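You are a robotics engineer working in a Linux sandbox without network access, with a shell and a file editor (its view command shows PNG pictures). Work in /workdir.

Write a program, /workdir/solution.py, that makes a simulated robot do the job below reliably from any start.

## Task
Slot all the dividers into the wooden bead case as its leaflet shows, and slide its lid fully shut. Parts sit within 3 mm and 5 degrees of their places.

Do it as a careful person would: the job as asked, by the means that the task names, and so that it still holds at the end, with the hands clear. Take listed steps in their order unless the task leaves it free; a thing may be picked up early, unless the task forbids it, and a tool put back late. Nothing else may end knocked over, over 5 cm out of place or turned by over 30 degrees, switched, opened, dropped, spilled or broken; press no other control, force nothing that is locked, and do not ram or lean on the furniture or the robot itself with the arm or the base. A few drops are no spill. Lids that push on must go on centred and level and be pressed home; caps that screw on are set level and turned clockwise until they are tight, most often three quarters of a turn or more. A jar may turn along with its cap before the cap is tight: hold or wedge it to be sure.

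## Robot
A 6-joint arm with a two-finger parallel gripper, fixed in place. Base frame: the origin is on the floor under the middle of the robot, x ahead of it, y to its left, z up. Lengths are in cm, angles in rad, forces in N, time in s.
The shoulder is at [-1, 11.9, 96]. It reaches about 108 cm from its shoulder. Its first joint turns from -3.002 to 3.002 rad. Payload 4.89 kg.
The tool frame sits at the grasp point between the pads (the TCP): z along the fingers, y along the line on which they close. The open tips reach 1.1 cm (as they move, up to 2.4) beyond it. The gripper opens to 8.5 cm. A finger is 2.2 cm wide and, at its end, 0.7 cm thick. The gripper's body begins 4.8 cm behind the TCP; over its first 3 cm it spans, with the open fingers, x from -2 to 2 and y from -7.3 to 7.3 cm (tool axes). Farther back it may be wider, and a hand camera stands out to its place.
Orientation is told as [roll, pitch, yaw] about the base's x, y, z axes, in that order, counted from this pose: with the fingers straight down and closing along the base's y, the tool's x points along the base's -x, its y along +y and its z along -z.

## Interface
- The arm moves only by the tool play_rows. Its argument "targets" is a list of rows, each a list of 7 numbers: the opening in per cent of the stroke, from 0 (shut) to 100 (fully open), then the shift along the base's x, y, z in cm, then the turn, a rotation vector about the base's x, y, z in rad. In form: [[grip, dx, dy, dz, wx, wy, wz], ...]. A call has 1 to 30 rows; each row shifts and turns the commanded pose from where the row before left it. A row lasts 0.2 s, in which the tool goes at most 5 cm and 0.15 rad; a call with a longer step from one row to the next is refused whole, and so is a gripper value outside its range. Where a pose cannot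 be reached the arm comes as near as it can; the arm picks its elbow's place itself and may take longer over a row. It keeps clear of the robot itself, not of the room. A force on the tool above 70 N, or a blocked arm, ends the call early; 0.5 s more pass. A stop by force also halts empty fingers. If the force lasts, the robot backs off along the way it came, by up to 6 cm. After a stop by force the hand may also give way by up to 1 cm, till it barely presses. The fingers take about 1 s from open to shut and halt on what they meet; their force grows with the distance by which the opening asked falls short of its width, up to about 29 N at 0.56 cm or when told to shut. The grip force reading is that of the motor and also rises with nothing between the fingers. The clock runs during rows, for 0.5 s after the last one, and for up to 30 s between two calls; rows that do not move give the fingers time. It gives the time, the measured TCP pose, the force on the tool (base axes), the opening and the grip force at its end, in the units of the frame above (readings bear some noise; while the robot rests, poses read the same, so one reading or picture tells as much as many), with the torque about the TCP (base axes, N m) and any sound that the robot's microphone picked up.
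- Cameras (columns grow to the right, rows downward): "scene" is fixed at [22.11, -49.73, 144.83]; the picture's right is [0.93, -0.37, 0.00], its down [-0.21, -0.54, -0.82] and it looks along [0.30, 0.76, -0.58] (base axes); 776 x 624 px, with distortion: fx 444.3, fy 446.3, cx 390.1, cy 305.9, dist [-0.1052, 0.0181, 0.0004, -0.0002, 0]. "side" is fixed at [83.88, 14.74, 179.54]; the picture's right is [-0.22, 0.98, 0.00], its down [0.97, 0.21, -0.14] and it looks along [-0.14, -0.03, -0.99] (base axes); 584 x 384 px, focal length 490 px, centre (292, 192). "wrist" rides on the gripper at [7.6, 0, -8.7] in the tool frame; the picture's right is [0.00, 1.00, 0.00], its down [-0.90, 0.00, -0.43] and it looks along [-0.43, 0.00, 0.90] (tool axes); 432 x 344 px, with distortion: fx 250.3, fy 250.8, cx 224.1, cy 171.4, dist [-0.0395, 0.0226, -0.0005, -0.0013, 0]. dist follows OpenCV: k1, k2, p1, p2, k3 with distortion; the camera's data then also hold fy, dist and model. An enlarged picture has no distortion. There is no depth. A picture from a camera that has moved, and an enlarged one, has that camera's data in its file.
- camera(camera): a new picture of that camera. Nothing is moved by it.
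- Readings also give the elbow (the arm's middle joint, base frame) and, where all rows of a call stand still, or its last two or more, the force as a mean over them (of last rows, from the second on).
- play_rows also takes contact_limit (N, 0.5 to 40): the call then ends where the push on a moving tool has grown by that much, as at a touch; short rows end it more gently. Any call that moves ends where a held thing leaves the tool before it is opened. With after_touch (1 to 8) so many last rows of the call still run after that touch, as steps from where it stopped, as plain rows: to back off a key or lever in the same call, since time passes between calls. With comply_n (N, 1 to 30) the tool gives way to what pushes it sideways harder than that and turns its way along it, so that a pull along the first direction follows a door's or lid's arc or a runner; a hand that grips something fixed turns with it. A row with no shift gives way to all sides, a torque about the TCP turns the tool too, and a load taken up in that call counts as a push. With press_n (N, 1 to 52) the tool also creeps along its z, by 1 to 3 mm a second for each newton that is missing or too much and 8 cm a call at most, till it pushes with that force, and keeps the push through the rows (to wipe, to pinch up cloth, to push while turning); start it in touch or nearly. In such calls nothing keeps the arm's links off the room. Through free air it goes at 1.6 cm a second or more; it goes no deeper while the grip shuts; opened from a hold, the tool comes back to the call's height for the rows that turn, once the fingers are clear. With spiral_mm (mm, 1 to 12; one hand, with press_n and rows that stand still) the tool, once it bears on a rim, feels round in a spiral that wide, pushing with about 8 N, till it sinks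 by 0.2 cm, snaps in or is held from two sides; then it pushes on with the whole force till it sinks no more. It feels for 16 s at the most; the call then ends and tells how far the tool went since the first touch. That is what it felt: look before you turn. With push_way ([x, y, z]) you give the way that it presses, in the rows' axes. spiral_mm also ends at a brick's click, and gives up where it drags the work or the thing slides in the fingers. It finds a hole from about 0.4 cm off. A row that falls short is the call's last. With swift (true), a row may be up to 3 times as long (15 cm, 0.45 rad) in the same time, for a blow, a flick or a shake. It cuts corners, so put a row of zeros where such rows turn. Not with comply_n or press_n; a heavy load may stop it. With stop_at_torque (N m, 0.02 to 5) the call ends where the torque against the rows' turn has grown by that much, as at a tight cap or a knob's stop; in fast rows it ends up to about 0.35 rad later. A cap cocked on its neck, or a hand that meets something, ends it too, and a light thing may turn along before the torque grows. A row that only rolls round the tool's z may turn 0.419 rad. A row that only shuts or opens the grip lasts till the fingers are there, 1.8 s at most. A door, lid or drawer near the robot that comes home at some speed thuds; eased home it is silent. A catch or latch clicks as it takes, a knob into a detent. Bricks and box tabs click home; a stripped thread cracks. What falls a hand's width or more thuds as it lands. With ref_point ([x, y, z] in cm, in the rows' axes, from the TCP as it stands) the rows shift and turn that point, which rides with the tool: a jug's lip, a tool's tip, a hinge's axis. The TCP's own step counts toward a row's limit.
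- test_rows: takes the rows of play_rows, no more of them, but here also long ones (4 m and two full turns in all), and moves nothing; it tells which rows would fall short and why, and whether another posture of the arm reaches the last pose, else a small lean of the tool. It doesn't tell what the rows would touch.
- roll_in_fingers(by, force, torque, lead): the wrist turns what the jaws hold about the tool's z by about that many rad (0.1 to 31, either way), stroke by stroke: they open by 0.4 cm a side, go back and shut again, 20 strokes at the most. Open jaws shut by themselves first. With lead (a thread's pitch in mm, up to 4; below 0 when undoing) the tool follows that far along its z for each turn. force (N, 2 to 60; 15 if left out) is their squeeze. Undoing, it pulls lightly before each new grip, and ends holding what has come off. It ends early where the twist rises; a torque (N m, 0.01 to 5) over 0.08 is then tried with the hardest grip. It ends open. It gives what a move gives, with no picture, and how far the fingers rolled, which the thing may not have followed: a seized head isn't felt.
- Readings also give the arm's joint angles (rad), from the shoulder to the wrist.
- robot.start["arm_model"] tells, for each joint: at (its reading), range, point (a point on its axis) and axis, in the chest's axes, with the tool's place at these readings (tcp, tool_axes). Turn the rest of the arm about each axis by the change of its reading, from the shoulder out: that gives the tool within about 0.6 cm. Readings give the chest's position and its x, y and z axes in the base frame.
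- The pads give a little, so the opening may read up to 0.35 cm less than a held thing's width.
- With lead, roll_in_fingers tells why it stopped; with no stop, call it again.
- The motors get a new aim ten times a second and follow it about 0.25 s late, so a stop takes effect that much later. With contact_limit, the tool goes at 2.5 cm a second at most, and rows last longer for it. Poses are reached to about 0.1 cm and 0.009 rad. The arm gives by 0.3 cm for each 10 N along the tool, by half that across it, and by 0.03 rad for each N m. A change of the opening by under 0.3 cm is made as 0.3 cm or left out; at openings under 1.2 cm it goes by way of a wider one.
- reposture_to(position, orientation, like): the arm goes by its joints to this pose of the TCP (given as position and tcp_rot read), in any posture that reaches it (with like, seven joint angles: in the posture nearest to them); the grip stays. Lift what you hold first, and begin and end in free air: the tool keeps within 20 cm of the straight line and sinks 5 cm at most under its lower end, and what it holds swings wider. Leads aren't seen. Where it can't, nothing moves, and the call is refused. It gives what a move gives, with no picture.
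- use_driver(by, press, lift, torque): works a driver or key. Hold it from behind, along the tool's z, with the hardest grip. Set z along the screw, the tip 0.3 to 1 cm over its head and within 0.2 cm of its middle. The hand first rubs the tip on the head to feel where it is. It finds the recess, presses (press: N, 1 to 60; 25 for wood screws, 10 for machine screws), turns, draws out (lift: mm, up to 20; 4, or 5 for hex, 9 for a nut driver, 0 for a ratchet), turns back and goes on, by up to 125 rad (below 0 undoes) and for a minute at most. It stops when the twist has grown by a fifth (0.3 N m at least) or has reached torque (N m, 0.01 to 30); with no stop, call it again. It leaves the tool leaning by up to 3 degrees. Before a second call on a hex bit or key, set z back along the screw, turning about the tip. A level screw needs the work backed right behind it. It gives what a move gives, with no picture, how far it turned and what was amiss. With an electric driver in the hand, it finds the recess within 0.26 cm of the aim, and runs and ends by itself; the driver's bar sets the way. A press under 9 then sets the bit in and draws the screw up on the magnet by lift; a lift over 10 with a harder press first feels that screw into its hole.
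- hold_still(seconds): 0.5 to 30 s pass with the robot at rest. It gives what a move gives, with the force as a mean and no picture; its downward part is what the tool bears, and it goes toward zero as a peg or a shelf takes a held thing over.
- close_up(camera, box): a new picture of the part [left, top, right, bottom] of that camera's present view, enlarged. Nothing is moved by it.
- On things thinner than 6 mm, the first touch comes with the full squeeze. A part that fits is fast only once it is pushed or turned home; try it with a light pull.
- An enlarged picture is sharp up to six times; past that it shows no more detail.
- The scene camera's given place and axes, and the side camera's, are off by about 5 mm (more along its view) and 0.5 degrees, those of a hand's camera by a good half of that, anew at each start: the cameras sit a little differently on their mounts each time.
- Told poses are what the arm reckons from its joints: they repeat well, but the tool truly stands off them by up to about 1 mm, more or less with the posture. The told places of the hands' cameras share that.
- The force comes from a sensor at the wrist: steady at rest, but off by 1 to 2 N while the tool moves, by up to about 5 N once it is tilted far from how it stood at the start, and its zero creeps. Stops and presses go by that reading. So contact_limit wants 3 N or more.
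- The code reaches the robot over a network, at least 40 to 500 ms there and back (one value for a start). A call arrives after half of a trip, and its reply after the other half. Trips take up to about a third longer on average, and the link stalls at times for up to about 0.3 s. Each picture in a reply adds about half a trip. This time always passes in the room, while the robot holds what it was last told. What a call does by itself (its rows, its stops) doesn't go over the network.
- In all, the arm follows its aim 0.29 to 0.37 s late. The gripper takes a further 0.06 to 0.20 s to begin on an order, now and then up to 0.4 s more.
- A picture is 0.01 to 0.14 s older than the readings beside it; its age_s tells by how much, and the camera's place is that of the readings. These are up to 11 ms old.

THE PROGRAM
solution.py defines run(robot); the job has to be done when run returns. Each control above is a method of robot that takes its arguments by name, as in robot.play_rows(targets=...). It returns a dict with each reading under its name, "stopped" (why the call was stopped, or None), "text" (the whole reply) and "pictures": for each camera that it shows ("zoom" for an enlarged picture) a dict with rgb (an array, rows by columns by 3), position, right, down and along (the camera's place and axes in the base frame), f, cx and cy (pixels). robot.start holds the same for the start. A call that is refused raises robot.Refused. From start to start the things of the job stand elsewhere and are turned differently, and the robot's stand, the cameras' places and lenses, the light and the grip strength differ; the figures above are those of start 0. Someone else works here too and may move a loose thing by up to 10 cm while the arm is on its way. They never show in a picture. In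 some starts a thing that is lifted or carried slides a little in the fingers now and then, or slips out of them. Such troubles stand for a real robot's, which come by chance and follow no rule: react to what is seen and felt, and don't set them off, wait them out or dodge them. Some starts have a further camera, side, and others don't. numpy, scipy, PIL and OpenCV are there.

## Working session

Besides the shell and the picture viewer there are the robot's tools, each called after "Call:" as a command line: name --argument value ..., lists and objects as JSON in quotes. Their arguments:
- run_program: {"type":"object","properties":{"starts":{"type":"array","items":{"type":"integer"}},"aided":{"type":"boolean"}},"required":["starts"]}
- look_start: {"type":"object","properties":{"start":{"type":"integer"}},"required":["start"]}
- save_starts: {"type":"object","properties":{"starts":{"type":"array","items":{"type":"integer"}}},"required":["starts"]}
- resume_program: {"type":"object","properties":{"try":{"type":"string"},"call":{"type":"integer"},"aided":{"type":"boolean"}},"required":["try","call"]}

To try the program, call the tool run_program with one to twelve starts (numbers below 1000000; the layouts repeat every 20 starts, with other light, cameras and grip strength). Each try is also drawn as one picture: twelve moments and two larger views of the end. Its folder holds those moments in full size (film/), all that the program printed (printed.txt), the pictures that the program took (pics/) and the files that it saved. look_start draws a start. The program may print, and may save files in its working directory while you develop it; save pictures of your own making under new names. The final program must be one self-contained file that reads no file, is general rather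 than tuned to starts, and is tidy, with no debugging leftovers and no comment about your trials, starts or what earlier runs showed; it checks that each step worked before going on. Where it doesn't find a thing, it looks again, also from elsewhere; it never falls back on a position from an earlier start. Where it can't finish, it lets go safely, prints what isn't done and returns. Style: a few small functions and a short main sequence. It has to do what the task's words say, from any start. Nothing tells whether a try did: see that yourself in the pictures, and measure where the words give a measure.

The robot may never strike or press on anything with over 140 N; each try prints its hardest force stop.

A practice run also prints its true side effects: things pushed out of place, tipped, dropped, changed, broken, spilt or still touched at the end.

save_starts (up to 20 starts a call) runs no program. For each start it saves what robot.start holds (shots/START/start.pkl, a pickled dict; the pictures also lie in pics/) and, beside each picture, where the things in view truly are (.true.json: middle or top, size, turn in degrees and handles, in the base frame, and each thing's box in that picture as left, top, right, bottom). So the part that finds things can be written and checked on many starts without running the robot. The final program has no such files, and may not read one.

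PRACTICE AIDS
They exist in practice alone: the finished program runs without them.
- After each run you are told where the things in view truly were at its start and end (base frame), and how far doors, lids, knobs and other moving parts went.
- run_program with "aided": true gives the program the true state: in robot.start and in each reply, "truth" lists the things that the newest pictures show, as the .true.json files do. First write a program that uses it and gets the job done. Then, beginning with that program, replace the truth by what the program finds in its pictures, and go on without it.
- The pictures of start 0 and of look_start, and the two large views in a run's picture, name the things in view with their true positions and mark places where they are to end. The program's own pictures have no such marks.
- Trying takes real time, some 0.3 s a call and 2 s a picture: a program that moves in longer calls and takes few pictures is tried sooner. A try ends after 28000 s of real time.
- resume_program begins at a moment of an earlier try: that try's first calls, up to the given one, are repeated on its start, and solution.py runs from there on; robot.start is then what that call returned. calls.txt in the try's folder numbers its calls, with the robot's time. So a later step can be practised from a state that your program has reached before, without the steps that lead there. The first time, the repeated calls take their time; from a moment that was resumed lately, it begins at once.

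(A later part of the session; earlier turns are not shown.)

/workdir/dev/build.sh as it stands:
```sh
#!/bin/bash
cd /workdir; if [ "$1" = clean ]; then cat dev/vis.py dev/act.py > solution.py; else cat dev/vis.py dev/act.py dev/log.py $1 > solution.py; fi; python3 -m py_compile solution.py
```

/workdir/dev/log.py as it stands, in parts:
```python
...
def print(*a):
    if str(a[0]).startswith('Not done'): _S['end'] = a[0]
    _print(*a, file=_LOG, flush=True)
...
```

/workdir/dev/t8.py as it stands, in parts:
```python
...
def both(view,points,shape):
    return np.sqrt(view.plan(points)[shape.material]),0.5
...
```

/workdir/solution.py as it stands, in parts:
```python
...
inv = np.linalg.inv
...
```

```bash
cd /workdir && cp dev/vis.py dev/vis_v5.py && cp dev/act.py dev/act_v6.py && cat > dev/vis.py <<'E'
"""Slots the dividers into the bead case, the long ones first, and slides the lid shut.

Everything is found with the hand's camera. Sizes are in cm and poses are 4 x 4 matrices. A thing's frame lies in the
middle of its underside, with x along its length; the case has its low wall at -y.
"""
from collections import namedtuple
from contextlib import suppress
from itertools import product

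import cv2
import numpy as np
from numpy.linalg import inv, norm
from scipy.ndimage import gaussian_filter1d, label, map_coordinates
from scipy.spatial.transform import Rotation
from scipy.stats import qmc

Shape = namedtuple('Shape', 'name size material tint notches')
Fit = namedtuple('Fit', 'pose mount share counts error')
Pinch = namedtuple('Pinch', 'cost hand opening sink')


class Trouble(Exception):
    """A step didn't work out."""


# Poses

def frame(x=0., y=0., z=0., yaw=0., pitch=0., roll=0.):
    pose = np.eye(4)
    pose[:3, :3] = Rotation.from_euler('xyz', [roll, pitch, yaw]).as_matrix()
    pose[:3, 3] = x, y, z
    return pose


def carry(pose, points):
    return np.asarray(points, float) @ pose[:3, :3].T + pose[:3, 3]


def raised(pose, height):
    return frame(z=height) @ pose


def distance(pose, other):
    return norm((pose - other)[:3, 3])


def angles(pose):
    return Rotation.from_matrix(pose[:3, :3]).as_euler('xyz')[::-1]


def yaw_of(pose):
    return np.arctan2(pose[1, 0], pose[0, 0])


def wrap(angle, period=2 * np.pi):
    return (angle + period / 2) % period - period / 2


def turned_like(pose, way):
    """The same place, turned by half a turn if that brings its x nearer to this direction."""
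    return pose if pose[:3, 0] @ way >= 0 else pose @ frame(yaw=np.pi)


def outward(pose):
    """The level offset of a pose from the arm's first joint."""
    return np.r_[pose[:2, 3] - FIRST_JOINT, 0]


def radius(pose):
    return norm(outward(pose))


def azimuth(pose):
    return np.arctan2(*outward(pose)[1::-1])


# The kit

CASE = Shape('case', (19.8, 13.2, 4.2), 'wood', (1, -1, 0), ())
LONG = Shape('long divider', (17.9, 0.3, 2.8), 'teal', (-1, 0.5, 0.5), (-5.8, -2.9, 0, 2.9, 5.8))
SHORT = Shape('short divider', (11.9, 0.3, 2.8), 'orange', (1, -0.5, -0.5), (-1.9, 1.9))
HANDLE = Shape('lid', (4.8, 1.3, 1.6), 'wood', (1, -0.5, -0.5), ())
FLOOR, LEDGE = 0.4, 3.35        # tops of the case's floor and of its low wall
RACK_FLOOR, COMBS = 0.6, 1.6    # tops of the rack's floor and of its combs
SHEET = 0.3                     # thickness of the lid
HANDLE_ON_LID = frame(0, -4.0, SHEET)
SHUT = -4.3                     # y of the shut lid's handle in the case
LEAFLET_HEIGHT, LEAFLET_LEAN = 30, 0.2
SLOTS = ([(LONG, frame(0, y, FLOOR)) for y in (1.9, -1.9)] +
         [(SHORT, frame(x, 0, FLOOR, np.pi / 2)) for x in (-5.8, 5.8, -2.9, 2.9, 0)])

# The robot

FIRST_JOINT = 6, 0
REACH = 90.7                    # from the first joint, with the fingers straight down at the table
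TIP = 2.38                      # shut fingertips below the TCP
STROKE = 8.52
AJAR = 15                       # opening, in per cent, that passes over a divider
CLEAR = 10.5                    # height of the TCP at which a divider passes over the case
GRIP = {LONG: frame(1.45, 0, -3.0), SHORT: frame(0.4, 0, -3.0), HANDLE: frame(0, 0, -TIP - 0.3)}
HAND_OUTLINE = [(x, side * y, 7) for x, y in ((-10, 2), (-2, 7), (2, 7), (6, 2)) for side in (1, -1)]
WRIST_OUTLINE = [(-4.2, y, 19) for y in (-18, -12, -6)]    # from the TCP, with x along the arm

LEVEL = 2, 2, 0, 0.1, 0, 0      # slack of a fit for a thing that stands level at a known height
HALF_TURN = np.radians(np.arange(0, 180, 4))


# Pictures and maps

def table_colour(rgb):
    rgb = cv2.blur(rgb.astype(np.float32), (5, 5)).reshape(-1, 3) + 2
    rgb = rgb[(rgb[:, 1] > 50) & (rgb[:, 2] < rgb[:, 1])]
    green = rgb[:, 1] / (rgb[:, 0] + rgb[:, 2] / 2)
    return np.median(rgb[green > np.percentile(green, 82)], axis=0)


def classes(rgb):
    """Masks of the materials, in colours that are scaled so that the table is grey. The clear lid shows as haze."""
    red, blue = (np.log((rgb[..., i] + 2) / (rgb[..., 1] + 2)) for i in (0, 2))
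    lit = rgb.max(axis=-1) > 25
    return {'table': lit & (abs(red - 0.02) < 0.11) & (abs(blue) < 0.13),
            'white': lit & (red > 0.13) & (red < 0.34) & (blue > 0.03),
            'wood': lit & (red > 0.27) & (red < 0.58) & (blue < -0.12) & (blue > -0.62),
            'haze': np.clip(blue, -0.02, 0.08) * 12 * (abs(red) < 0.13),
            'faint teal': np.clip((-red - 0.1) / 0.3, 0, 1),
            'faint orange': np.clip((red - 0.45) / 0.25, 0, 1) * (blue < -0.25),
            'teal': (red < -0.3) * np.clip(rgb @ LONG.tint / 60, 0, 1),
            'orange': ((red > 0.54) & (blue < -0.3)) * np.clip(rgb @ SHORT.tint / 100, 0, 1)}


class View:
    """A picture of the hand's camera, with the pose of the hand that took it."""

    def __init__(self, picture, hand, white, mount):
        self.rgb = picture['rgb'] * (100 / white)
        self.hand, self.mount = hand, mount
        self.told = np.eye(4)
        self.told[:3] = np.transpose([picture[k] for k in ('right', 'down', 'along', 'position')])
        self.focal = np.array([picture['f'], picture.get('fy', picture['f'])])
        self.centre = np.array([picture['cx'], picture['cy']])
        self.dist = np.zeros(5) if picture.get('dist') is None else picture['dist']

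    @property
    def camera(self):
        return self.told @ self.mount

    def pixels(self, points, camera=None):
        local = carry(inv(self.camera if camera is None else camera), points)
        x, y = (local[..., i] / np.maximum(local[..., 2], 0.1) for i in (0, 1))
        k1, k2, p1, p2, k3 = self.dist
        r = np.minimum(x * x + y * y, 2)
        gain = 1 + r * (k1 + r * (k2 + r * k3))
        bent = (x * gain + 2 * p1 * x * y + p2 * (r + 2 * x * x), y * gain + 2 * p2 * x * y + p1 * (r + 2 * y * y))
        return np.stack(bent, axis=-1) * self.focal + self.centre

    def shows(self, pixels):
        """Which pixels lie in the picture and clear of the nearly shut fingers."""
        x, y = np.moveaxis((pixels - self.centre) / self.focal, -1, 0)
        fingers = (y > 0.05) & (abs(x + 0.03) < np.maximum(0.25, 1.75 * (y - 0.15)))
        return ((pixels >= 1) & (pixels <= np.array(self.rgb.shape[1::-1]) - 2)).all(axis=-1) & ~fingers

    def colours(self, pixels):
        where = [pixels[..., 1] - 0.5, pixels[..., 0] - 0.5]
        return np.stack([map_coordinates(self.rgb[..., i], where, order=1, mode='nearest') for i in range(3)], axis=-1)

    def plan(self, points):
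        """The materials at these points of the room; nothing is set where they don't show."""
        pixels = self.pixels(points)
        seen = self.shows(pixels)
        return {name: 1. * mask * seen for name, mask in dict(classes(self.colours(pixels)), seen=True).items()}

    def evidence(self, shape, known):
        """A picture that is positive where the thing's colour shows and no known thing accounts for it,
        and negative where another colour shows."""
        covered = np.zeros(self.rgb.shape[:2], np.uint8)
        box = np.array(list(product((-0.5, 0.5), (-0.5, 0.5), (0, 1)))) * np.add(shape.size, (0.4, 0.4, 0.1))
        for pose in known:
            corners = self.pixels(carry(pose, box)).clip(-9999, 9999).astype(np.int32)
            cv2.fillConvexPoly(covered, cv2.convexHull(corners), 1)
        shown = self.shows(np.dstack(np.indices(covered.shape)[::-1]))
        return np.float32(np.where(classes(self.rgb)[shape.material] > 0.15, 1. - covered, -0.7) * shown)

    def sample(self, image, points):
        return cv2.remap(image, np.float32(self.pixels(points) - 0.5), None, cv2.INTER_LINEAR)


def grid(centre, z, half, cell):
    steps = np.arange(-round(half / cell), round(half / cell) + 1) * cell
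    return np.stack(np.broadcast_arrays(centre[0] + steps[:, None], centre[1] + steps, z), axis=-1)


def block(half_x, half_y, hole=(0, 0), at=(0, 0)):
    """The zone of a rectangle, with or without a hole."""
    def zone(x, y):
        x, y = abs(x - at[0]), abs(y - at[1])
        return (x <= half_x) & (y <= half_y) & ~((x < hole[0]) & (y < hole[1]))
    return zone


def within(points, pose, half_x, half_y):
    local = carry(inv(pose), points)
    return block(half_x, half_y)(local[..., 0], local[..., 1])


def opened(mask, size):
    return cv2.morphologyEx(mask.astype(np.uint8), cv2.MORPH_OPEN, np.ones((size, size))) > 0


def closed(mask, size):
    return cv2.morphologyEx(mask.astype(np.uint8), cv2.MORPH_CLOSE, np.ones((size, size))) > 0


def large_parts(mask, area):
    labels = label(mask)[0]
    return mask & (np.bincount(labels.ravel())[labels] > area)


def search(points, layers, yaws, reach):
    """Best level poses for a pattern, as (score, pose). A layer is a map and the zone it is averaged on."""
    cell = points[1, 0, 0] - points[0, 0, 0]
    around = grid((0, 0), 0, reach, cell)
    best, turn = np.full(points.shape[:2], -np.inf), np.zeros(points.shape[:2])
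    for yaw in yaws:
        local = carry(frame(yaw=-yaw), around)
        score = 0
        for image, zone in layers:
            kernel = np.float32(zone(local[..., 0], local[..., 1]))
            score += cv2.filter2D(np.float32(image), -1, kernel / kernel.sum(), borderType=cv2.BORDER_CONSTANT)
        turn[score > best] = yaw
        best = np.maximum(best, score)
    peaks = np.argwhere(best >= cv2.dilate(best, np.ones((2 * round(2 / cell) + 1,) * 2)))
    peaks = sorted(map(tuple, peaks), key=lambda at: -best[at])[:12]
    return [(best[at], frame(*points[at], turn[at])) for at in peaks]


# Measuring a thing in pictures

def outline(shape, eye):
    """Points on the outline of a box as seen from eye, with directions along and out of it."""
    size = np.array(shape.size)
    ends = np.array([[-0.5, -0.5, 0], [0.5, 0.5, 1]]) * size
    facing = [eye < ends[0], eye > ends[1]]
    found = []
    for (along, a, b), i, j in product(((0, 1, 2), (1, 2, 0), (2, 0, 1)), (0, 1), (0, 1)):
        if facing[i][a] != facing[j][b]:
            count, margin = int(np.clip(size[along] / 0.25, 6, 50)), min(0.3, size[along] / 3)
            edge = np.zeros((3, count, 3))
            edge[0, :, along] = np.linspace(ends[0, along] + margin, ends[1, along] - margin, count)
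            edge[0, :, a], edge[0, :, b] = ends[i, a], ends[j, b]
            edge[1, :, along], edge[2, :, a], edge[2, :, b] = 1, 2 * i - 1, 2 * j - 1
            found.append(edge)
    points, along, out = np.concatenate(found, axis=1)
    if shape is CASE:
        low = points[:, 1] < -5.6
        points[low, 2] = np.minimum(points[low, 2], LEDGE)
    return points, along, out


def find_edges(view, shape, pose, mount, reach):
    """For each point of the outline: the pixel where the thing's colour ends, and whether there is one."""
    camera = view.told @ mount
    points, along, out = outline(shape, carry(inv(pose), camera[:3, 3]))
    at, ahead, beside = (view.pixels(carry(pose, points + 0.05 * d), camera) for d in (0, along, out))
    normal = (ahead - at)[:, ::-1] * (1, -1)
    normal *= (np.sign(np.sum(normal * (beside - at), axis=1)) / (norm(normal, axis=1) + 1e-9))[:, None]
    span = max(3., reach * view.focal[0] / distance(camera, pose))
    steps = np.arange(-span - 3, span + 3.1, 0.5)
    track = at[:, None] + steps[:, None] * normal[:, None]
    rgb = view.colours(track)
    fall = -gaussian_filter1d(rgb @ shape.tint, 1.6, axis=1, order=1) * view.shows(track)
    if shape is CASE:
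        fall *= np.roll(classes(rgb)['table'], -6, axis=1)
    rows, peak = np.arange(len(at)), 6 + np.argmax((fall * (1 - 0.3 * abs(steps) / span))[:, 6:-6], axis=1)
    before, top, after = (fall[rows, peak + k] for k in (-1, 0, 1))
    shift = steps[peak] + 0.25 * np.clip((before - after) / np.minimum(before - 2 * top + after, -1e-6), -1, 1)
    shown = view.shows(at - 3 * normal) & view.shows(at + 3 * normal)
    return points[shown], along[shown], normal[shown], (at + shift[:, None] * normal)[shown], (top > 1.5)[shown]


def fit(views, shape, pose, slack, reaches, mount_slack=(0,) * 6):
    """Lay the thing's outline on its edges in the views, looking for them within each of the reaches in turn.
    slack tells how far x, y, z, yaw, pitch and roll may be off; mount_slack tells the same for the camera."""
    slack = np.r_[slack, mount_slack]
    free = slack > 0

    def unpack(values):
        full = np.zeros(12)
        full[free] = values * slack[free]
        return pose @ frame(*full[:6]), views[0].mount @ frame(*full[6:])

    def misses(values):
        placed, mount = unpack(values)
        return np.concatenate([np.sum((view.pixels(carry(placed, points), view.told @ mount) - edge) * normal, axis=1)
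                               + 99 * ~sharp for view, (points, _, normal, edge, sharp) in zip(views, edges)])

    values = np.zeros(free.sum())
    for reach in reaches:
        edges = [find_edges(view, shape, *unpack(values), reach) for view in views]
        sharp = np.concatenate([e[4] for e in edges])
        miss = misses(values)
        slope = np.stack([(misses(values + 0.01 * step) - miss) / 0.01 for step in np.eye(len(values))], axis=1)
        change = np.zeros(len(values))
        for scale in np.geomspace(30 * reach, 0.3 + 2 * reach, 8):
            weighted = slope.T * sharp / (1 + ((miss + slope @ change) / scale) ** 2)
            change = -np.linalg.solve(weighted @ slope + np.eye(len(values)), weighted @ miss + values)
        values = values + change
    off = abs(misses(values))
    good = off < 1
    counts = np.concatenate([e[1] for e in edges])[good].sum(axis=0)
    return Fit(*unpack(values), good.sum() / max(len(good), 1), counts, np.mean(np.minimum(np.r_[off, 1], 1) ** 2))


def best_of(fits):
    return min(fits, key=lambda found: found.error)


def fit_lengthwise(view, shape, pose):
    """Slide a thing along itself to where its colour ends in the view, and there lay it on its outline."""
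    x = np.arange(-2.5, 2.5, 0.05) - shape.size[0] / 2
    eye = carry(inv(pose), view.camera[:3, 3])
    pixels = view.pixels(carry(pose, np.c_[x, 0 * x, shape.size[2] * (x < eye[0])]))
    shown = pixels[:, 1] >= min(1, pixels[-19, 1])
    colour = np.log(view.colours(pixels[shown]) + 5) @ shape.tint
    end = np.argmax(np.cumsum(0.8 * np.median(colour[-15:]) - colour))
    shift = x[shown][end] + shape.size[0] / 2
    return fit([view], shape, pose @ frame(shift if end else min(shift, 0)), (0.5, 0.1, 0, 0.01, 0, 0), (0.3, 0.15))


def locate(views, shape, known, rough, table):
    """The pose of the middle of a thing that lies anyhow: where it covers the most of its colour in all views."""
    size = np.array(shape.size)
    body = (qmc.Halton(3, scramble=False).random(100) - 0.5) * (size + 0.08)
    images = [view.evidence(shape, known) for view in views]
    random = np.random.default_rng(0)

    def cover(guesses):
        turns = Rotation.from_euler('xyz', guesses[:, :2:-1]).as_matrix()
        points = body @ turns.transpose(0, 2, 1) + guesses[:, None, :3]
        total = np.minimum(guesses[:, 2] - abs(turns[:, 2]) @ size / 2 - table + 0.1, 0) * 0.02
        for view, image in zip(views, images):
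            ray = guesses[:, :3] - view.camera[:3, 3]
            area = abs(np.einsum('ni,nij->nj', ray, turns)) @ (size.prod() / size) / norm(ray, axis=1) ** 3
            total += area * view.sample(image, points).mean(axis=1)
        return total

    results = []
    for height, roll in product((1, 3.5), (0.3, np.pi / 2, -0.3)):
        mean = np.array([*rough[:2, 3], table + height, yaw_of(rough), 0, roll])
        spread = np.diag([1, 1, 1, 0.1, 0.15, 0.35]) ** 2
        for _ in range(16):
            guesses = random.multivariate_normal(mean, spread, 300)
            best = guesses[np.argsort(-cover(guesses))[:30]]
            spread = 0.3 * spread + 0.7 * (best - mean).T @ (best - mean) / len(best)
            mean = best.mean(axis=0)
        results.append(mean)
    best = results[np.argmax(cover(np.array(results)))]
    return frame(*best[:5], wrap(best[5], np.pi))


def notch_contrast(views, shape, pose, heights):
    """How far the divider's colour fades at its notches, at these heights over the pose."""
    shifts = np.arange(-0.4, 0.41, 0.05)
    shift, notch, height, side = np.meshgrid(shifts, shape.notches, heights, (-0.5, 0, 0.5), indexing='ij')
    points = carry(pose, np.stack([shift + notch + side, 0 * shift, height], axis=-1))
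    strength = np.maximum([view.colours(view.pixels(points)) @ shape.tint for view in views], 5)
    fade = 1 - strength[..., 1] / strength[..., ::2].min(axis=-1)
    return np.clip(fade, 0, 1).mean(axis=(0, 2, 3)).max()
E
cat > dev/act.py <<'E'


# The arm and its surroundings

class Arm:
    """The robot. A pose of the hand has z up and x away from the camera when the fingers point down."""

    def __init__(self, robot):
        self.robot, self.reading = robot, robot.start
        self.aim, self.opening = self.hand, AJAR
        self.mount, self.white = np.eye(4), None    # corrections of the camera's pose and of its colours

    @property
    def hand(self):
        return frame(*self.reading['position'], *self.reading['tcp_rot'][::-1])

    @property
    def gap(self):
        return self.reading['finger_gap']

    @property
    def holds(self):
        return self.opening == 0 and self.gap > 0.15

    def rows(self, goal, step):
        """Rows from the aim to the goal. The hand turns the way that keeps its wrist untwisted."""
        start, end = (np.r_[pose[:3, 3], angles(pose)] for pose in (self.aim, goal))
        for at in start, end:
            untwisted = np.arctan2(at[1] - 12, at[0] - FIRST_JOINT[0])
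            at[3] = untwisted + wrap(at[3] - untwisted)
        count = int(max(norm((end - start)[:3]) / step, norm((end - start)[3:]) / min(0.13, step / 10))) + 1
        poses = [frame(*at) for at in np.linspace(start, end, count + 1)]
        self.aim = goal
        return [np.r_[self.opening, (b - a)[:3, 3], Rotation.from_matrix(b[:3, :3] @ a[:3, :3].T).as_rotvec()].tolist()
                for a, b in zip(poses, poses[1:])]

    def move(self, *goals, step=3.5, **options):
        """Go through the goals in straight lines; tells whether nothing stopped the arm."""
        rows = [row for goal in goals for row in self.rows(goal, step)]
        rows = [row for row in rows if np.any(np.abs(row[1:]) > 1e-6)] or rows[:1]
        for first in range(0, len(rows), 30):
            self.reading = self.robot.play_rows(targets=rows[first:first + 30], **options)
            if self.reading['stopped'] or 'out of reach' in self.reading['text']:
                self.aim = self.hand
                return False
        return True

    def go(self, *goals, **options):
        if not self.move(*goals, **options):
            raise Trouble(self.reading['stopped'] or 'out of reach')

    def settle(self, goal, **options):
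        """Go to the goal and take out what the arm misses it by."""
        self.go(goal, **options)
        for _ in range(4):
            shift = goal[:3, 3] - self.hand[:3, 3]
            turn = wrap(angles(goal) - angles(self.hand))
            shift[:2] *= np.hypot(*shift[:2]) > 0.06
            shift[2] *= abs(shift[2]) > 0.07
            turn *= abs(turn) > 0.0055
            if not (shift.any() or turn.any()):
                return
            self.go(frame(*(self.aim[:3, 3] + 0.6 * shift), *(angles(self.aim) + 0.6 * turn)))

    def fingers(self, opening):
        self.opening = opening
        self.reading = self.robot.play_rows(targets=[[opening, 0, 0, 0, 0, 0, 0]])
        return self.gap

    def picture(self):
        return self.robot.camera(camera='wrist')['pictures']['wrist']

    def look(self):
        return View(self.picture(), self.hand, self.white, self.mount)


class Bench:
    """What is known of the table and of the things on it."""

    def __init__(self, arm):
        self.arm = arm
        self.z, self.views = None, []               # the table's height, and the last views of all of it
        self.front = self.wall = None               # maps of the space before the table, and of the leaflet
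        self.leaflet = np.empty((0, 3))             # points of the leaflet at the table's height
        self.edge, self.back = -np.inf, np.inf      # x of the table's front and of the leaflet's foot
        self.case = self.handle = self.front_divider = None
        self.room = np.eye(4)                       # pose of the case at which there is room for the lid
        self.rack, self.rack_play = np.eye(4), 4.0  # the rack's pose, and how far it may still be moved
        self.standing = {LONG: [], SHORT: []}       # poses of the dividers in the rack
        self.seated = []                            # filled slots
        self.loose = False                          # the divider that is being fitted has left the rack
        self.held = None                            # its pose in the hand, while it is held as it should be
        self.misses, self.dice = 0, np.random.default_rng(0)

    def dividers(self):
        standing = [(shape, pose) for shape, poses in self.standing.items() for pose in poses]
        return standing + [(shape, self.case @ slot) for shape, slot in self.seated]

    def heights(self, points):
        """The level of the table, the case, the rack or a known divider at these points."""
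        case = np.where(within(points, self.case, 8.8, 5.8), FLOOR, CASE.size[2]) * within(points, self.case, 9.9, 6.6)
        rack = np.where(within(points, self.rack, 3.2, 11), RACK_FLOOR, COMBS) * within(points, self.rack, 5.6, 10.8)
        dividers = [(pose[2, 3] + shape.size[2] - self.z) * within(points, pose, shape.size[0] / 2, 0.2)
                    for shape, pose in self.dividers()]
        return self.z + np.max([case, rack, *dividers], axis=0)

    def above(self, at, height, yaw=0.):
        return frame(at[0], at[1], self.z + height, yaw)

    def facing(self, pose):
        """The same place, with the hand's camera on the side away from the leaflet."""
        nearest = min(self.leaflet - pose[:3, 3], key=norm, default=outward(pose)) * (1, 1, 0)
        return turned_like(pose, nearest / (norm(nearest) + 0.1) + 0.5 * outward(pose) / radius(pose))

    def intrusion(self, hand):
        """How far the hand or the wrist would reach into the leaflet."""
        along_arm = frame(*hand[:3, 3], azimuth(hand) - np.arcsin(13.4 / radius(hand)))
        offsets = np.vstack([carry(hand, HAND_OUTLINE), carry(along_arm, WRIST_OUTLINE)])[:, None] - self.leaflet
        x, y, z = np.moveaxis(offsets, -1, 0)
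        return (x - LEAFLET_LEAN * z)[(abs(y) < 1) & (z < LEAFLET_HEIGHT)].max(initial=-np.inf)

    def travel(self, goal):
        """Go up, across in front of the leaflet and down to the goal.
        The hand doesn't turn among the tall things to the right of the case."""
        here = self.arm.aim
        top = max(min(here[2, 3], goal[2, 3]), self.z + CLEAR)
        path = [frame(*pose[:2, 3], max(top, pose[2, 3]), yaw_of(pose)) for pose in (here, goal)]
        turns = abs(wrap(yaw_of(here) - yaw_of(goal))) > 0.4
        if turns or abs(here[1, 3] - goal[1, 3]) > 12:
            low = turns and top < self.z + 20
            pivot = here[0, 3], max(here[1, 3], self.case[1, 3]) if low else here[1, 3]
            route = (here[:2, 3], here), (pivot, here), (pivot, goal), (goal[:2, 3], goal)
            lane = self.edge + 15, self.back - 15
            path[1:1] = [frame(np.clip(x, *lane), y, top, yaw_of(pose)) for (x, y), pose in route]
        self.arm.go(*path, goal)

    def look_from(self, pose):
        """A view from this pose, or from as near to it as the arm's reach and the leaflet allow."""
        pose = frame(*outward(pose) * min(0, (REACH - 6) / radius(pose) - 1)) @ pose
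        self.travel(frame(-max(0, self.intrusion(pose) + 2)) @ pose)
        return self.arm.look()

    def look_around(self, pose):
        """Views of a thing from both of its sides and from above."""
        over = self.above(pose[:2, 3], 21, yaw_of(pose))
        return [self.look_from(over @ frame(2, side)) for side in (-10, 10, 0)]

    def survey(self):
        """Look over the table from three places, and map it."""
        arm, shots = self.arm, []
        arm.go(raised(arm.aim, max(0, 100 - arm.aim[2, 3])))
        for y in sorted((-20, 5, 30), reverse=bool(arm.aim[1, 3] > 5)):
            arm.go(frame(48, y, 113, pitch=-0.3))
            shots.append((arm.picture(), arm.hand))
        if arm.white is None:
            arm.white = table_colour(np.vstack([picture['rgb'] for picture, _ in shots]))
        self.views = [View(*shot, arm.white, arm.mount) for shot in shots]
        if self.z is None:
            self.z = min(np.arange(60, 90, 0.5), key=self.mismatch) - 1.5
        points, plan = self.chart(0)
        inside = np.cumsum(opened(plan['table'] > 0.5, 5), axis=0) > 0
        self.front = ~inside
        self.wall = inside & closed(large_parts(opened(inside & (plan['white'] > 0.5), 3), 100), 25)
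        self.leaflet = points[self.wall]
        self.edge, self.back = (points[mask][:, 0].min(initial=np.inf) for mask in (inside, self.wall))

    def mismatch(self, z):
        """How much the survey's views disagree on where the table shows, if it is that high."""
        plans = [view.plan(grid((75, 0), z, 50, 1)) for view in self.views]
        pairs = list(zip(plans, plans[1:] + plans[:1]))
        shown = np.array([(a['table'] + b['table']) * a['seen'] * b['seen'] for a, b in pairs])
        return np.sum(shown == 1) / (1 + np.sum(shown > 0))

    def chart(self, height):
        """Points at that height over the table, and the materials that the survey shows there."""
        points = grid((75, 0), self.z + height, 55, 0.5)
        plans = [view.plan(points) for view in self.views]
        count = np.maximum(sum(plan['seen'] for plan in plans), 1)
        return points, {name: sum(plan[name] for plan in plans) / count for name in plans[0]}


# The case

def is_case(found):
    return found.share > 0.55 and min(found.counts[:2]) >= 8 and found.counts.sum() >= 40


def case_candidates(points, plan):
    filling = np.maximum(plan['wood'], np.maximum(plan['teal'], plan['orange']))
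    layers = [(plan['wood'] - plan['table'], block(9.6, 6.3, (7.6, 4.3))),
              (filling - plan['table'], block(8, 5)),
              (plan['table'], block(13, 9.7, (11.4, 8.1)))]
    return [raised(pose, -2) for score, pose in search(points, layers, HALF_TURN, 17)[:3] if score > 1.5]


def first_sight_of_case(bench):
    """A rough pose of the case, while the table's height isn't known yet."""
    bench.z = None
    bench.survey()
    for pose in case_candidates(*bench.chart(2)):
        view = bench.look_from(bench.above(pose[:2, 3], 25))
        found = fit([view], CASE, pose, (2, 2, 2, 0.1, 0, 0), (3, 2, 1, 0.4))
        if found.share > 0.4:
            return found.pose
    raise Trouble('the case is not in sight')


def calibrate(bench):
    """Find the case, feel the height of its floor, and learn from it how the camera sits on the hand."""
    arm, rough = bench.arm, first_sight_of_case(bench)
    x, y, z = rough[:3, 3]
    arm.opening = 0
    arm.go(frame(x, y, z + 8))
    if arm.move(frame(x, y, z + 1.5), step=0.15, contact_limit=3):
        raise Trouble("the case's floor wasn't felt")
    bench.z = arm.hand[2, 3] - TIP - FLOOR
    arm.opening = AJAR
    arm.go(bench.above((x, y), 8))
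    views = []
    for height, yaw, ahead in ((12, 0, -2), (17, 1.2, 1), (25, 0, 0), (17, -1.2, 1)):
        arm.go(bench.above((x, y), height, yaw) @ frame(ahead))
        views.append(arm.look())
    starts = [bench.above((x, y), 0, yaw_of(rough) + flip) for flip in (0, np.pi)]
    mount_slack = 0.4, 0.4, 0.4, 0.008, 0.008, 0.008
    found = best_of(fit(views, CASE, start, LEVEL, (1.5, 1, 0.6, 0.3, 0.2), mount_slack) for start in starts)
    if not is_case(found) or abs(bench.z - z) > 1.5:
        raise Trouble('the views of the case disagree')
    bench.case, arm.mount = found.pose, found.mount


def track_case(bench, view):
    """Renew the case's pose from a view; tells whether it was near where it had been."""
    found = fit([view], CASE, bench.case, LEVEL, (1, 0.5, 0.2))
    if is_case(found):
        bench.case = found.pose
    return is_case(found)


def find_case(bench):
    """Look for the case about where it was, from higher up each time."""
    for height, ahead in ((22, 0), (30, -4), (34, -10)):
        view = bench.look_from(bench.above(bench.case[:2, 3] + (ahead, 0), height))
        if track_case(bench, view):
            return
        points = grid(bench.case[:2, 3], bench.z + 2, 30, 0.5)
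        for pose in case_candidates(points, view.plan(points)):
            found = fit([view], CASE, turned_like(pose, bench.case[:3, 0]), LEVEL, (2, 1, 0.5, 0.2))
            if is_case(found):
                bench.case = found.pose
                return
    raise Trouble('the case is not in sight')


# Holding things

def ajar(shape):
    return (shape.size[1] + 1) / STROKE * 100


def grasp(arm, shape, pose):
    """Come down on a thing and shut the fingers; gives its pose in the hand."""
    goal = pose @ inv(GRIP[shape])
    arm.move(goal, step=0.5, contact_limit=4)
    if arm.hand[2, 3] > goal[2, 3] + 0.7 or abs(arm.fingers(0) - shape.size[1]) > 0.45 * shape.size[1]:
        arm.fingers(ajar(shape))
        raise Trouble(f'the fingers missed the {shape.name}')
    return frame(*(inv(arm.hand) @ pose)[:3, 3] * (1, 0, 1))


def in_hand(arm, view, shape, held):
    """The held thing's pose in the hand, as the view shows it."""
    if not arm.holds:
        raise Trouble(f'the {shape.name} has slipped out of the fingers')
    return inv(view.hand) @ fit_lengthwise(view, shape, view.hand @ held).pose


def true_up(arm, shape, rest, held, askew=False):
    """Press the held thing level on the case's rim, and so feel how deep it hangs in the fingers.
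    If it has slid or was taken askew, take it anew there. Gives its pose in the hand."""
    for _ in range(3):
        arm.go(raised(rest @ inv(held), 2.6))
        if arm.move(raised(arm.aim, -4.6), step=0.4, contact_limit=12):
            raise Trouble(f'the {shape.name} has slipped out of the fingers')
        pose = arm.hand @ held
        felt = inv(arm.hand) @ frame(*pose[:2, 3], rest[2, 3], yaw_of(pose), 0, angles(pose)[2])
        seen = in_hand(arm, arm.look(), shape, felt)
        if not askew and distance(seen, held) < 0.35 and distance(seen, GRIP[shape]) < 0.6:
            arm.go(raised(arm.aim, 1), step=1)
            return seen
        pose = arm.hand @ seen
        arm.fingers(ajar(shape))
        held, askew = grasp(arm, shape, frame(*pose[:3, 3], yaw_of(pose))), False
    raise Trouble(f'the {shape.name} keeps sliding in the fingers')


def free_spot(bench, shape, near, least_radius=0):
    """A place for a divider on the freest part of the table about near."""
    points, plan = bench.chart(0)
    free = (plan['table'] > 0.5) & ~within(points, bench.case, 10, 7) & (points[..., 0] < bench.back - 2)
    reach = norm(points[..., :2] - FIRST_JOINT, axis=-1)
    allowed = (reach >= least_radius) & (reach < REACH - 4) & (points[..., 0] < bench.back - 7)
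    layers = [(3 * (free - plan['haze'].clip(0)), block(shape.size[0] / 2 + 1.5, 3.5)),
              (free - 0.02 * norm(points - near[:3, 3], axis=-1), block(12, 7)),
              (9 * allowed, block(0.1, 0.1))]
    return bench.facing(search(points, layers, HALF_TURN[::3], 14)[0][1])


def set_down(bench, place):
    """Lower what the fingers hold onto the table there, and let go.
    A divider is leaned over, away from the tall things, so that it comes to lie flat."""
    arm = bench.arm
    lean = 0.6 * (arm.gap < 0.6)
    roll = np.copysign(lean, place[:3, 1] @ (2, -1, 0))
    bench.travel(bench.above(place[:2, 3], 9, yaw_of(place)) @ frame(roll=roll))
    arm.move(raised(arm.aim, -8), step=0.3, contact_limit=3)
    arm.go(raised(arm.aim, lean))
    arm.fingers((arm.gap + 1.2) / STROKE * 100)
    arm.go(arm.aim @ frame(z=4), step=1)


def let_go(bench):
    if bench.arm.holds and bench.case is not None:
        set_down(bench, free_spot(bench, LONG, bench.case))


# Dividers in the rack

def find_rack(bench, shape):
    bench.survey()
    points, plan = bench.chart(2)
    colour = plan[shape.material] * ~within(points, bench.case, 12, 9) * ~bench.wall
    bench.front_divider = raised(search(points, [(colour, block(7, 7)), (colour, block(3, 3))], [0], 7)[0][1], -2)


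def upright_dividers(bench, view, shape):
    """Rough poses of the dividers of this kind that the view shows in the rack, the nearest first."""
    half = shape.size[0] / 2
    points = grid(view.hand[:2, 3], bench.z + RACK_FLOOR + shape.size[2], 25, 0.15)
    colour = view.plan(points)['faint ' + shape.material] * ~within(points, bench.case, 10.4, 7.1)
    layers = [(colour, block(half, 0.16)), (-0.5 * colour, block(half + 1, 1.5, (half + 0.2, 1.1)))]
    poses = []
    for score, pose in search(points, layers, np.radians(np.arange(0, 180, 2)), half + 2):
        is_parallel = all(abs(pose[:3, 0] @ other[:3, 0]) > 0.98 for other in poses)
        if score > 0.35 and is_parallel and not any(within(pose[:3, 3], other, half, 2) for other in poses):
            poses.append(raised(pose, -shape.size[2]))
    return sorted(poses, key=radius)


def sight_rack(bench, shape):
    """Look at the rack from straight over the nearest divider of this kind. The farthest of all marks its end."""
    for _ in range(4):
        if bench.front_divider is None:
            find_rack(bench, shape)
        view = bench.look_from(raised(bench.front_divider @ frame(2), 25))
        poses = upright_dividers(bench, view, shape)
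        if not poses:
            bench.front_divider = None
            continue
        offset = inv(bench.front_divider) @ poses[0]
        bench.front_divider = bench.facing(poses[0])
        if abs(offset[0, 3]) < 1.5 and abs(offset[1, 3]) < 7 and abs(offset[1, 0]) < 0.2:
            other = SHORT if shape is LONG else LONG
            bench.standing = {shape: poses, other: upright_dividers(bench, view, other)}
            last = max(poses + bench.standing[other], key=radius)
            bench.rack = min((last @ frame(y=y, z=-RACK_FLOOR) for y in (-9, 9)), key=radius)
            return
    bench.standing[shape], bench.loose = [], True
    raise Trouble(f'no {shape.name} is in the rack')


def note_hidden(bench, views, shape):
    """Add the standing dividers that others hid from the view over the rack."""
    for view in views:
        for pose in upright_dividers(bench, view, shape):
            is_known = any(within(pose[:3, 3], other, 6, 1.8) for other in bench.standing[shape])
            if within(pose[:3, 3], bench.rack, 3, 17) and not is_known:
                bench.standing[shape].append(pose)


def draw_rack(bench, shape):
    """Slide the rack a little by the held divider, if the last of its kind is out of reach or behind the leaflet."""
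    arm, last = bench.arm, bench.facing(bench.standing[shape][-1])
    across = arm.aim[:3, 1] * -np.sign(arm.aim[:3, 1] @ outward(last))
    for_reach = (REACH - radius(last)) * radius(last) / (across @ outward(last))
    length = min(max(for_reach, bench.intrusion(last @ inv(GRIP[shape])) + 0.6), bench.rack_play)
    if length > 0.3:
        drag = frame(*length * across)
        bench.rack, bench.rack_play = drag @ bench.rack, bench.rack_play - length
        bench.standing = {kind: [drag @ pose for pose in poses] for kind, poses in bench.standing.items()}
        arm.go(drag @ arm.aim, step=0.5, contact_limit=8)


def take_divider(bench, shape):
    """Take the nearest divider of this kind from the rack; gives its pose in the hand."""
    arm = bench.arm
    sight_rack(bench, shape)
    pose = bench.facing(bench.standing[shape][0])
    arm.opening = AJAR
    bench.travel(raised(pose @ inv(GRIP[shape]), 4.2))
    view = arm.look()
    starts = [pose @ frame(y=1.4 * lean, roll=lean) for lean in (0, -0.13, 0.13)]
    found = best_of(fit([view], shape, start, LEVEL, (1.2, 0.6, 0.3, 0.15)) for start in starts)
    found = fit_lengthwise(view, shape, found.pose)
    if found.share < 0.4 or found.counts[0] < 15:
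        raise Trouble(f'the {shape.name} has moved')
    pose = frame(*carry(found.pose, (0, 0, 1.4))[:2], pose[2, 3], yaw_of(found.pose))
    arm.go(raised(pose @ inv(GRIP[shape]), 3))
    held = grasp(arm, shape, pose)
    bench.standing[shape].pop(0)
    bench.loose = True
    if bench.standing[shape]:
        draw_rack(bench, shape)
    arm.go(raised(arm.aim, 2), step=0.5)
    return held


# Dividers that have slipped out of the fingers

def find_loose(bench, shape):
    """Look for a divider that lies about: under the hand, then all over the table.
    Gives the pose of its middle, and views of it."""
    view = bench.look_from(bench.above(bench.arm.aim[:2, 3], 25))
    if not track_case(bench, view):
        bench.survey()
    known = [pose for kind, pose in bench.dividers() if kind is shape]

    def sighted(views, points):
        colour = np.mean([view.sample(view.evidence(shape, known), points).clip(0) for view in views], axis=0)
        colour *= points[..., 0] < bench.back + 10 * (points[..., 1] > bench.leaflet[:, 1].max(initial=-99))
        layers = [(colour, block(shape.size[0] / 2, width)) for width in (0.3, 1.4)]
        score, pose = search(points, layers, HALF_TURN, 10)[0]
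        return bench.facing(pose) if score > 0.4 else None

    rough = sighted([view], grid(view.hand[:2, 3], bench.z + 1.5, 30, 0.3))
    if rough is None:
        bench.survey()
        rough = sighted(bench.views, grid((75, 0), bench.z + 1.5, 55, 0.4))
    if rough is None:
        bench.loose = False
        raise Trouble(f'a {shape.name} is lost')
    views = bench.look_around(rough)
    if shape is LONG and within(rough[:3, 3], bench.rack, 16, 18):
        note_hidden(bench, views, SHORT)
    return bench.facing(locate(views, shape, known, rough, bench.z)), views


def pinches(bench, shape, pose, aim=0):
    """Ways to pinch a loose divider from above that are clear of the things about it.
    The nearer to the aim on its length, the deeper and the freer, the better."""
    yaw, pitch, roll = angles(pose)
    half, end = shape.size[2] / 2, shape.size[0] / 2 - 0.45
    sin, cos = abs(np.sin(roll)), abs(np.cos(roll))
    opening, top = 2 * (half * sin + 0.15 * cos) + 1, half * cos + 0.15 * sin
    footprint = np.mgrid[-1.2:1.21:0.2, -1:1.01:0.05, -TIP:-TIP:1j].reshape(3, -1).T * (1, opening / 2 + 0.8, 1)
    found = []
    for x, spare in product(np.arange(-end, end + 0.1, 0.5), (0.6, 1.4) if abs(roll) < 0.6 else (0,)):
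        hand = frame(*pose[:3, 3], yaw, pitch * (abs(pitch) > 0.06)) @ frame(x, 0, TIP - top + spare)
        tips = carry(hand, footprint)
        room = np.min(np.maximum(tips[:, 2], bench.z) - bench.heights(tips))
        if room > -0.45 and radius(hand) < REACH + 1 and (intrusion := bench.intrusion(hand)) < 2.5:
            cost = abs(x - aim) + spare + 3 * (spare > 0 and room < 0.4) + max(0, intrusion)
            found.append(Pinch(cost, hand, opening / STROKE * 100, 0.3 if spare else 1.3 if room < 0.9 else 0.6))
    return found


def nudge(bench, shape, pose):
    """Put the fingertips on a divider that can't be pinched, and draw it to where it can."""
    arm, z = bench.arm, pose[2, 3]
    level = frame(*pose[:3, 3], yaw_of(pose))
    square = np.mgrid[-1:1.01:0.1, -1:1.01:0.15, :1].reshape(3, -1).T
    tip, face = square * (1.2, 0.9, 0), square * (shape.size[0], shape.size[2], 0) / 2
    spots = [level @ frame(x, y) for y in (0, -0.4, 0.4, -0.8, 0.8) for x in (0, -1.5, 1.5, -3, 3)]
    spot = min(spots, key=lambda spot: max(bench.heights(carry(spot, tip)).max(), z + 0.2))

    def cost(way):
        blocked = any(bench.heights(carry(spot, tip) + part * way).max() > z + 0.5 for part in (0.5, 1))
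        before, after = (np.maximum(bench.heights(carry(level, face) + part * way), z - 0.4).mean() for part in (0, 1))
        best = min((pinch.cost for pinch in pinches(bench, shape, frame(*way) @ pose)), default=12)
        return 20 * blocked + 30 * (after - before) + best + 8 * bench.dice.random()

    way = min((level[:3, :2] @ way for way in ((3.5, 0), (-3.5, 0), (0, 2.5), (0, -2.5))), key=cost)
    arm.opening = 0
    bench.travel(raised(spot, TIP + 4))
    arm.move(bench.above(spot[:2, 3], TIP, yaw_of(spot)), step=0.2, contact_limit=3)
    arm.move(arm.aim, frame(*way) @ arm.aim, step=0.25, press_n=4, contact_limit=12)


def pinch_loose(bench, shape, pose):
    """Pinch a loose divider by its faces or by its edges, and lift it; gives the pose of its middle in the hand.
    After a miss, another place along it is tried."""
    arm = bench.arm
    ways = pinches(bench, shape, pose, shape.size[0] * (bench.dice.random() - 0.5) * (bench.misses > 0))
    needs_nudge = not ways or bench.misses % 3 == 2
    bench.misses += bool(ways)
    if needs_nudge:
        nudge(bench, shape, pose)
        raise Trouble(f'the {shape.name} lies out of grasp')
    pinch = min(ways, key=lambda pinch: pinch.cost)
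    arm.opening = pinch.opening
    bench.travel(raised(pinch.hand, max(2, bench.z + TIP + 4.7 - pinch.hand[2, 3])))
    arm.move(raised(pinch.hand, -pinch.sink), step=0.2, contact_limit=3)
    gap = arm.fingers(0) if arm.hand[2, 3] < pinch.hand[2, 3] + 0.7 else 0
    if not (0.15 < gap < 0.45 or 1.5 < gap < 2.95):
        arm.fingers(pinch.opening)
        raise Trouble(f'the fingers missed the {shape.name}')
    held = inv(arm.hand) @ pose
    arm.go(raised(arm.aim, 2), step=0.5)
    bench.misses = 0
    return held


def stand_up(bench, shape, side):
    """Turn a divider that is held by its edges into one held by its faces: with the fingers pointing slightly
    upward and loosened, it tips over onto the lower pad. The edge on that side of the hand becomes its top."""
    arm = bench.arm
    place = free_spot(bench, shape, arm.aim, 66)
    place = bench.above(place[:2, 3], 26, azimuth(place) - side * np.pi / 2)
    arm.go(bench.above(arm.aim[:2, 3], 22, yaw_of(arm.aim)), place, place @ frame(roll=side * 1.75))
    arm.fingers(38)
    arm.fingers(0)
    arm.go(place)


def pick_up(bench, shape):
    """Pick up a loose divider; gives its pose in the hand.
    If it can't be held upright, it is laid where that is easier."""
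    arm = bench.arm
    pose, views = find_loose(bench, shape)
    held = pinch_loose(bench, shape, pose)
    if arm.gap > 2.7 and abs(held[0, 3]) < 0.6 and abs(held[1, 2]) > 0.97:
        upper, lower = (notch_contrast(views, shape, pose, heights) for heights in ((0.5, 1), (-0.5, -1)))
        notched_side = np.copysign(1, held[1, 2] * (upper - lower))
        stand_up(bench, shape, notched_side if shape is LONG else -notched_side)
        held = frame(held[0, 3], 0, -0.5)
    if arm.holds and arm.gap < 0.45 and abs(held[0, 3]) < 1.6:
        return frame(held[0, 3], 0, held[2, 3] - shape.size[2] / 2)
    if arm.holds:
        set_down(bench, free_spot(bench, shape, bench.case) @ frame(-held[0, 3]))
    raise Trouble(f"the {shape.name} isn't held upright")


# Fitting a divider

def check_notches(arm, shape, held):
    """The long dividers go in with their notches up, the short ones with their notches down."""
    view = arm.look()
    near = shape._replace(notches=[x for x in shape.notches if -7 < x + held[0, 3] < -1])
    contrast = notch_contrast([view], near, view.hand @ in_hand(arm, view, shape, held), [shape.size[2] - 0.1])
    if (contrast > 0.07) != (shape is LONG):
        raise Trouble(f'the {shape.name} is upside down')


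def bring_to_case(bench, shape, slot):
    """Carry the held divider to the case, and true it up across one of the corners there."""
    arm, place = bench.arm, bench.case @ slot
    if bench.held is None or not arm.holds:
        raise Trouble(f"the {shape.name} isn't held as it should be")
    bench.travel(raised(place @ inv(GRIP[shape]), 7))
    if not track_case(bench, arm.look()):
        find_case(bench)
        raise Trouble('the case has moved')
    corners = [bench.case @ frame(side * 9.45, 6.3, CASE.size[2], -side * np.pi / 4) for side in (1, -1)]
    rests = [bench.facing(corner @ frame(y=-0.39 * shape.size[0])) for corner in corners]
    rest = max(rests, key=lambda pose: pose[:3, 0] @ place[:3, 0])
    held, bench.held = bench.held, None
    held = true_up(arm, shape, rest, held)
    check_notches(arm, shape, held)
    bench.held = held


def line_up(bench, shape, held, place):
    """Bring the held divider to a pose in the case's frame, by what the camera shows of both."""
    arm = bench.arm
    for _ in range(4):
        view = arm.look()
        held = in_hand(arm, view, shape, held)
        if not track_case(bench, view):
            raise Trouble('the case has moved')
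        goal = bench.case @ place @ inv(held)
        if distance(goal, view.hand) < 0.5:
            arm.settle(goal, step=1)
            return held
        arm.go(goal, step=1, contact_limit=6)
    raise Trouble(f"the {shape.name} doesn't come to rest over its place")


def slot_in(bench, shape, slot):
    """Lower the held divider into its slots and let go. A long one goes down between the walls askew,
    where it has play, and is straightened on top of its slots."""
    slot = inv(bench.case) @ bench.facing(bench.case @ slot)
    bring_to_case(bench, shape, slot)
    arm, held = bench.arm, bench.held
    side = np.sign((inv(bench.case @ slot) @ arm.aim)[1, 0])

    def at(height, skew=0.):
        return raised(slot, height - FLOOR) @ frame(yaw=side * skew)

    def hand_at(*where):
        return bench.case @ at(*where) @ inv(held)

    skew = 0.25 * (shape is LONG)
    arm.go(hand_at(5.2, skew))
    held = line_up(bench, shape, held, at(4.8, skew))
    if shape is LONG:
        arm.go(hand_at(3.7, skew), hand_at(3.7, 0.14), step=0.25, contact_limit=4)
        arm.move(raised(arm.aim, -0.9), step=0.1, contact_limit=3.5)
        height = (inv(bench.case) @ arm.hand @ held)[2, 3]
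        arm.go(hand_at(height), step=0.25)
        held = line_up(bench, shape, held, at(height))
    arm.move(raised(arm.aim, (hand_at(-0.2) - arm.hand)[2, 3]), step=0.2, contact_limit=6)
    short = (arm.hand - hand_at(FLOOR))[2, 3]
    if short > 0.6:
        raise Trouble(f'the {shape.name} stopped {short:.1f} cm above the floor')
    arm.fingers(AJAR)
    arm.go(raised(arm.aim, 3.5), step=1)


def press_home(bench, shape, slot):
    """Press on the slot's divider with a fingertip; tells how far its top stands above its place."""
    arm = bench.arm
    top = bench.facing(bench.case @ slot) @ frame(0.7 * (shape is LONG), 0.35, shape.size[2] + TIP)
    arm.opening = 0
    arm.go(frame(*top[:2, 3], arm.aim[2, 3], yaw_of(top)))
    arm.fingers(0)
    arm.move(raised(top, -0.5), step=0.2, contact_limit=6)
    proud = arm.hand[2, 3] - top[2, 3]
    arm.go(raised(arm.aim, 1))
    arm.opening = AJAR
    return proud


def fill_slot(bench, shape, slot):
    let_go(bench)
    bench.held = pick_up(bench, shape) if bench.loose else take_divider(bench, shape)
    persist(bench, 3, slot_in, shape, slot)
    if abs(press_home(bench, shape, slot)) > 0.25:
        raise Trouble(f"the {shape.name} isn't seated")
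    bench.seated.append((shape, slot))
    bench.loose = False


# The lid

def sight_handle(bench, rough):
    """The pose of the lid's handle, if it is near this place. A lid on the table lies on its hazy side."""
    view = bench.look_from(bench.above(rough[:2, 3], 24))
    points = grid(rough[:2, 3], bench.z + 1.5, 24, 0.3)
    plan = view.plan(points)
    near = norm(points[..., :2] - rough[:2, 3], axis=-1) < 14
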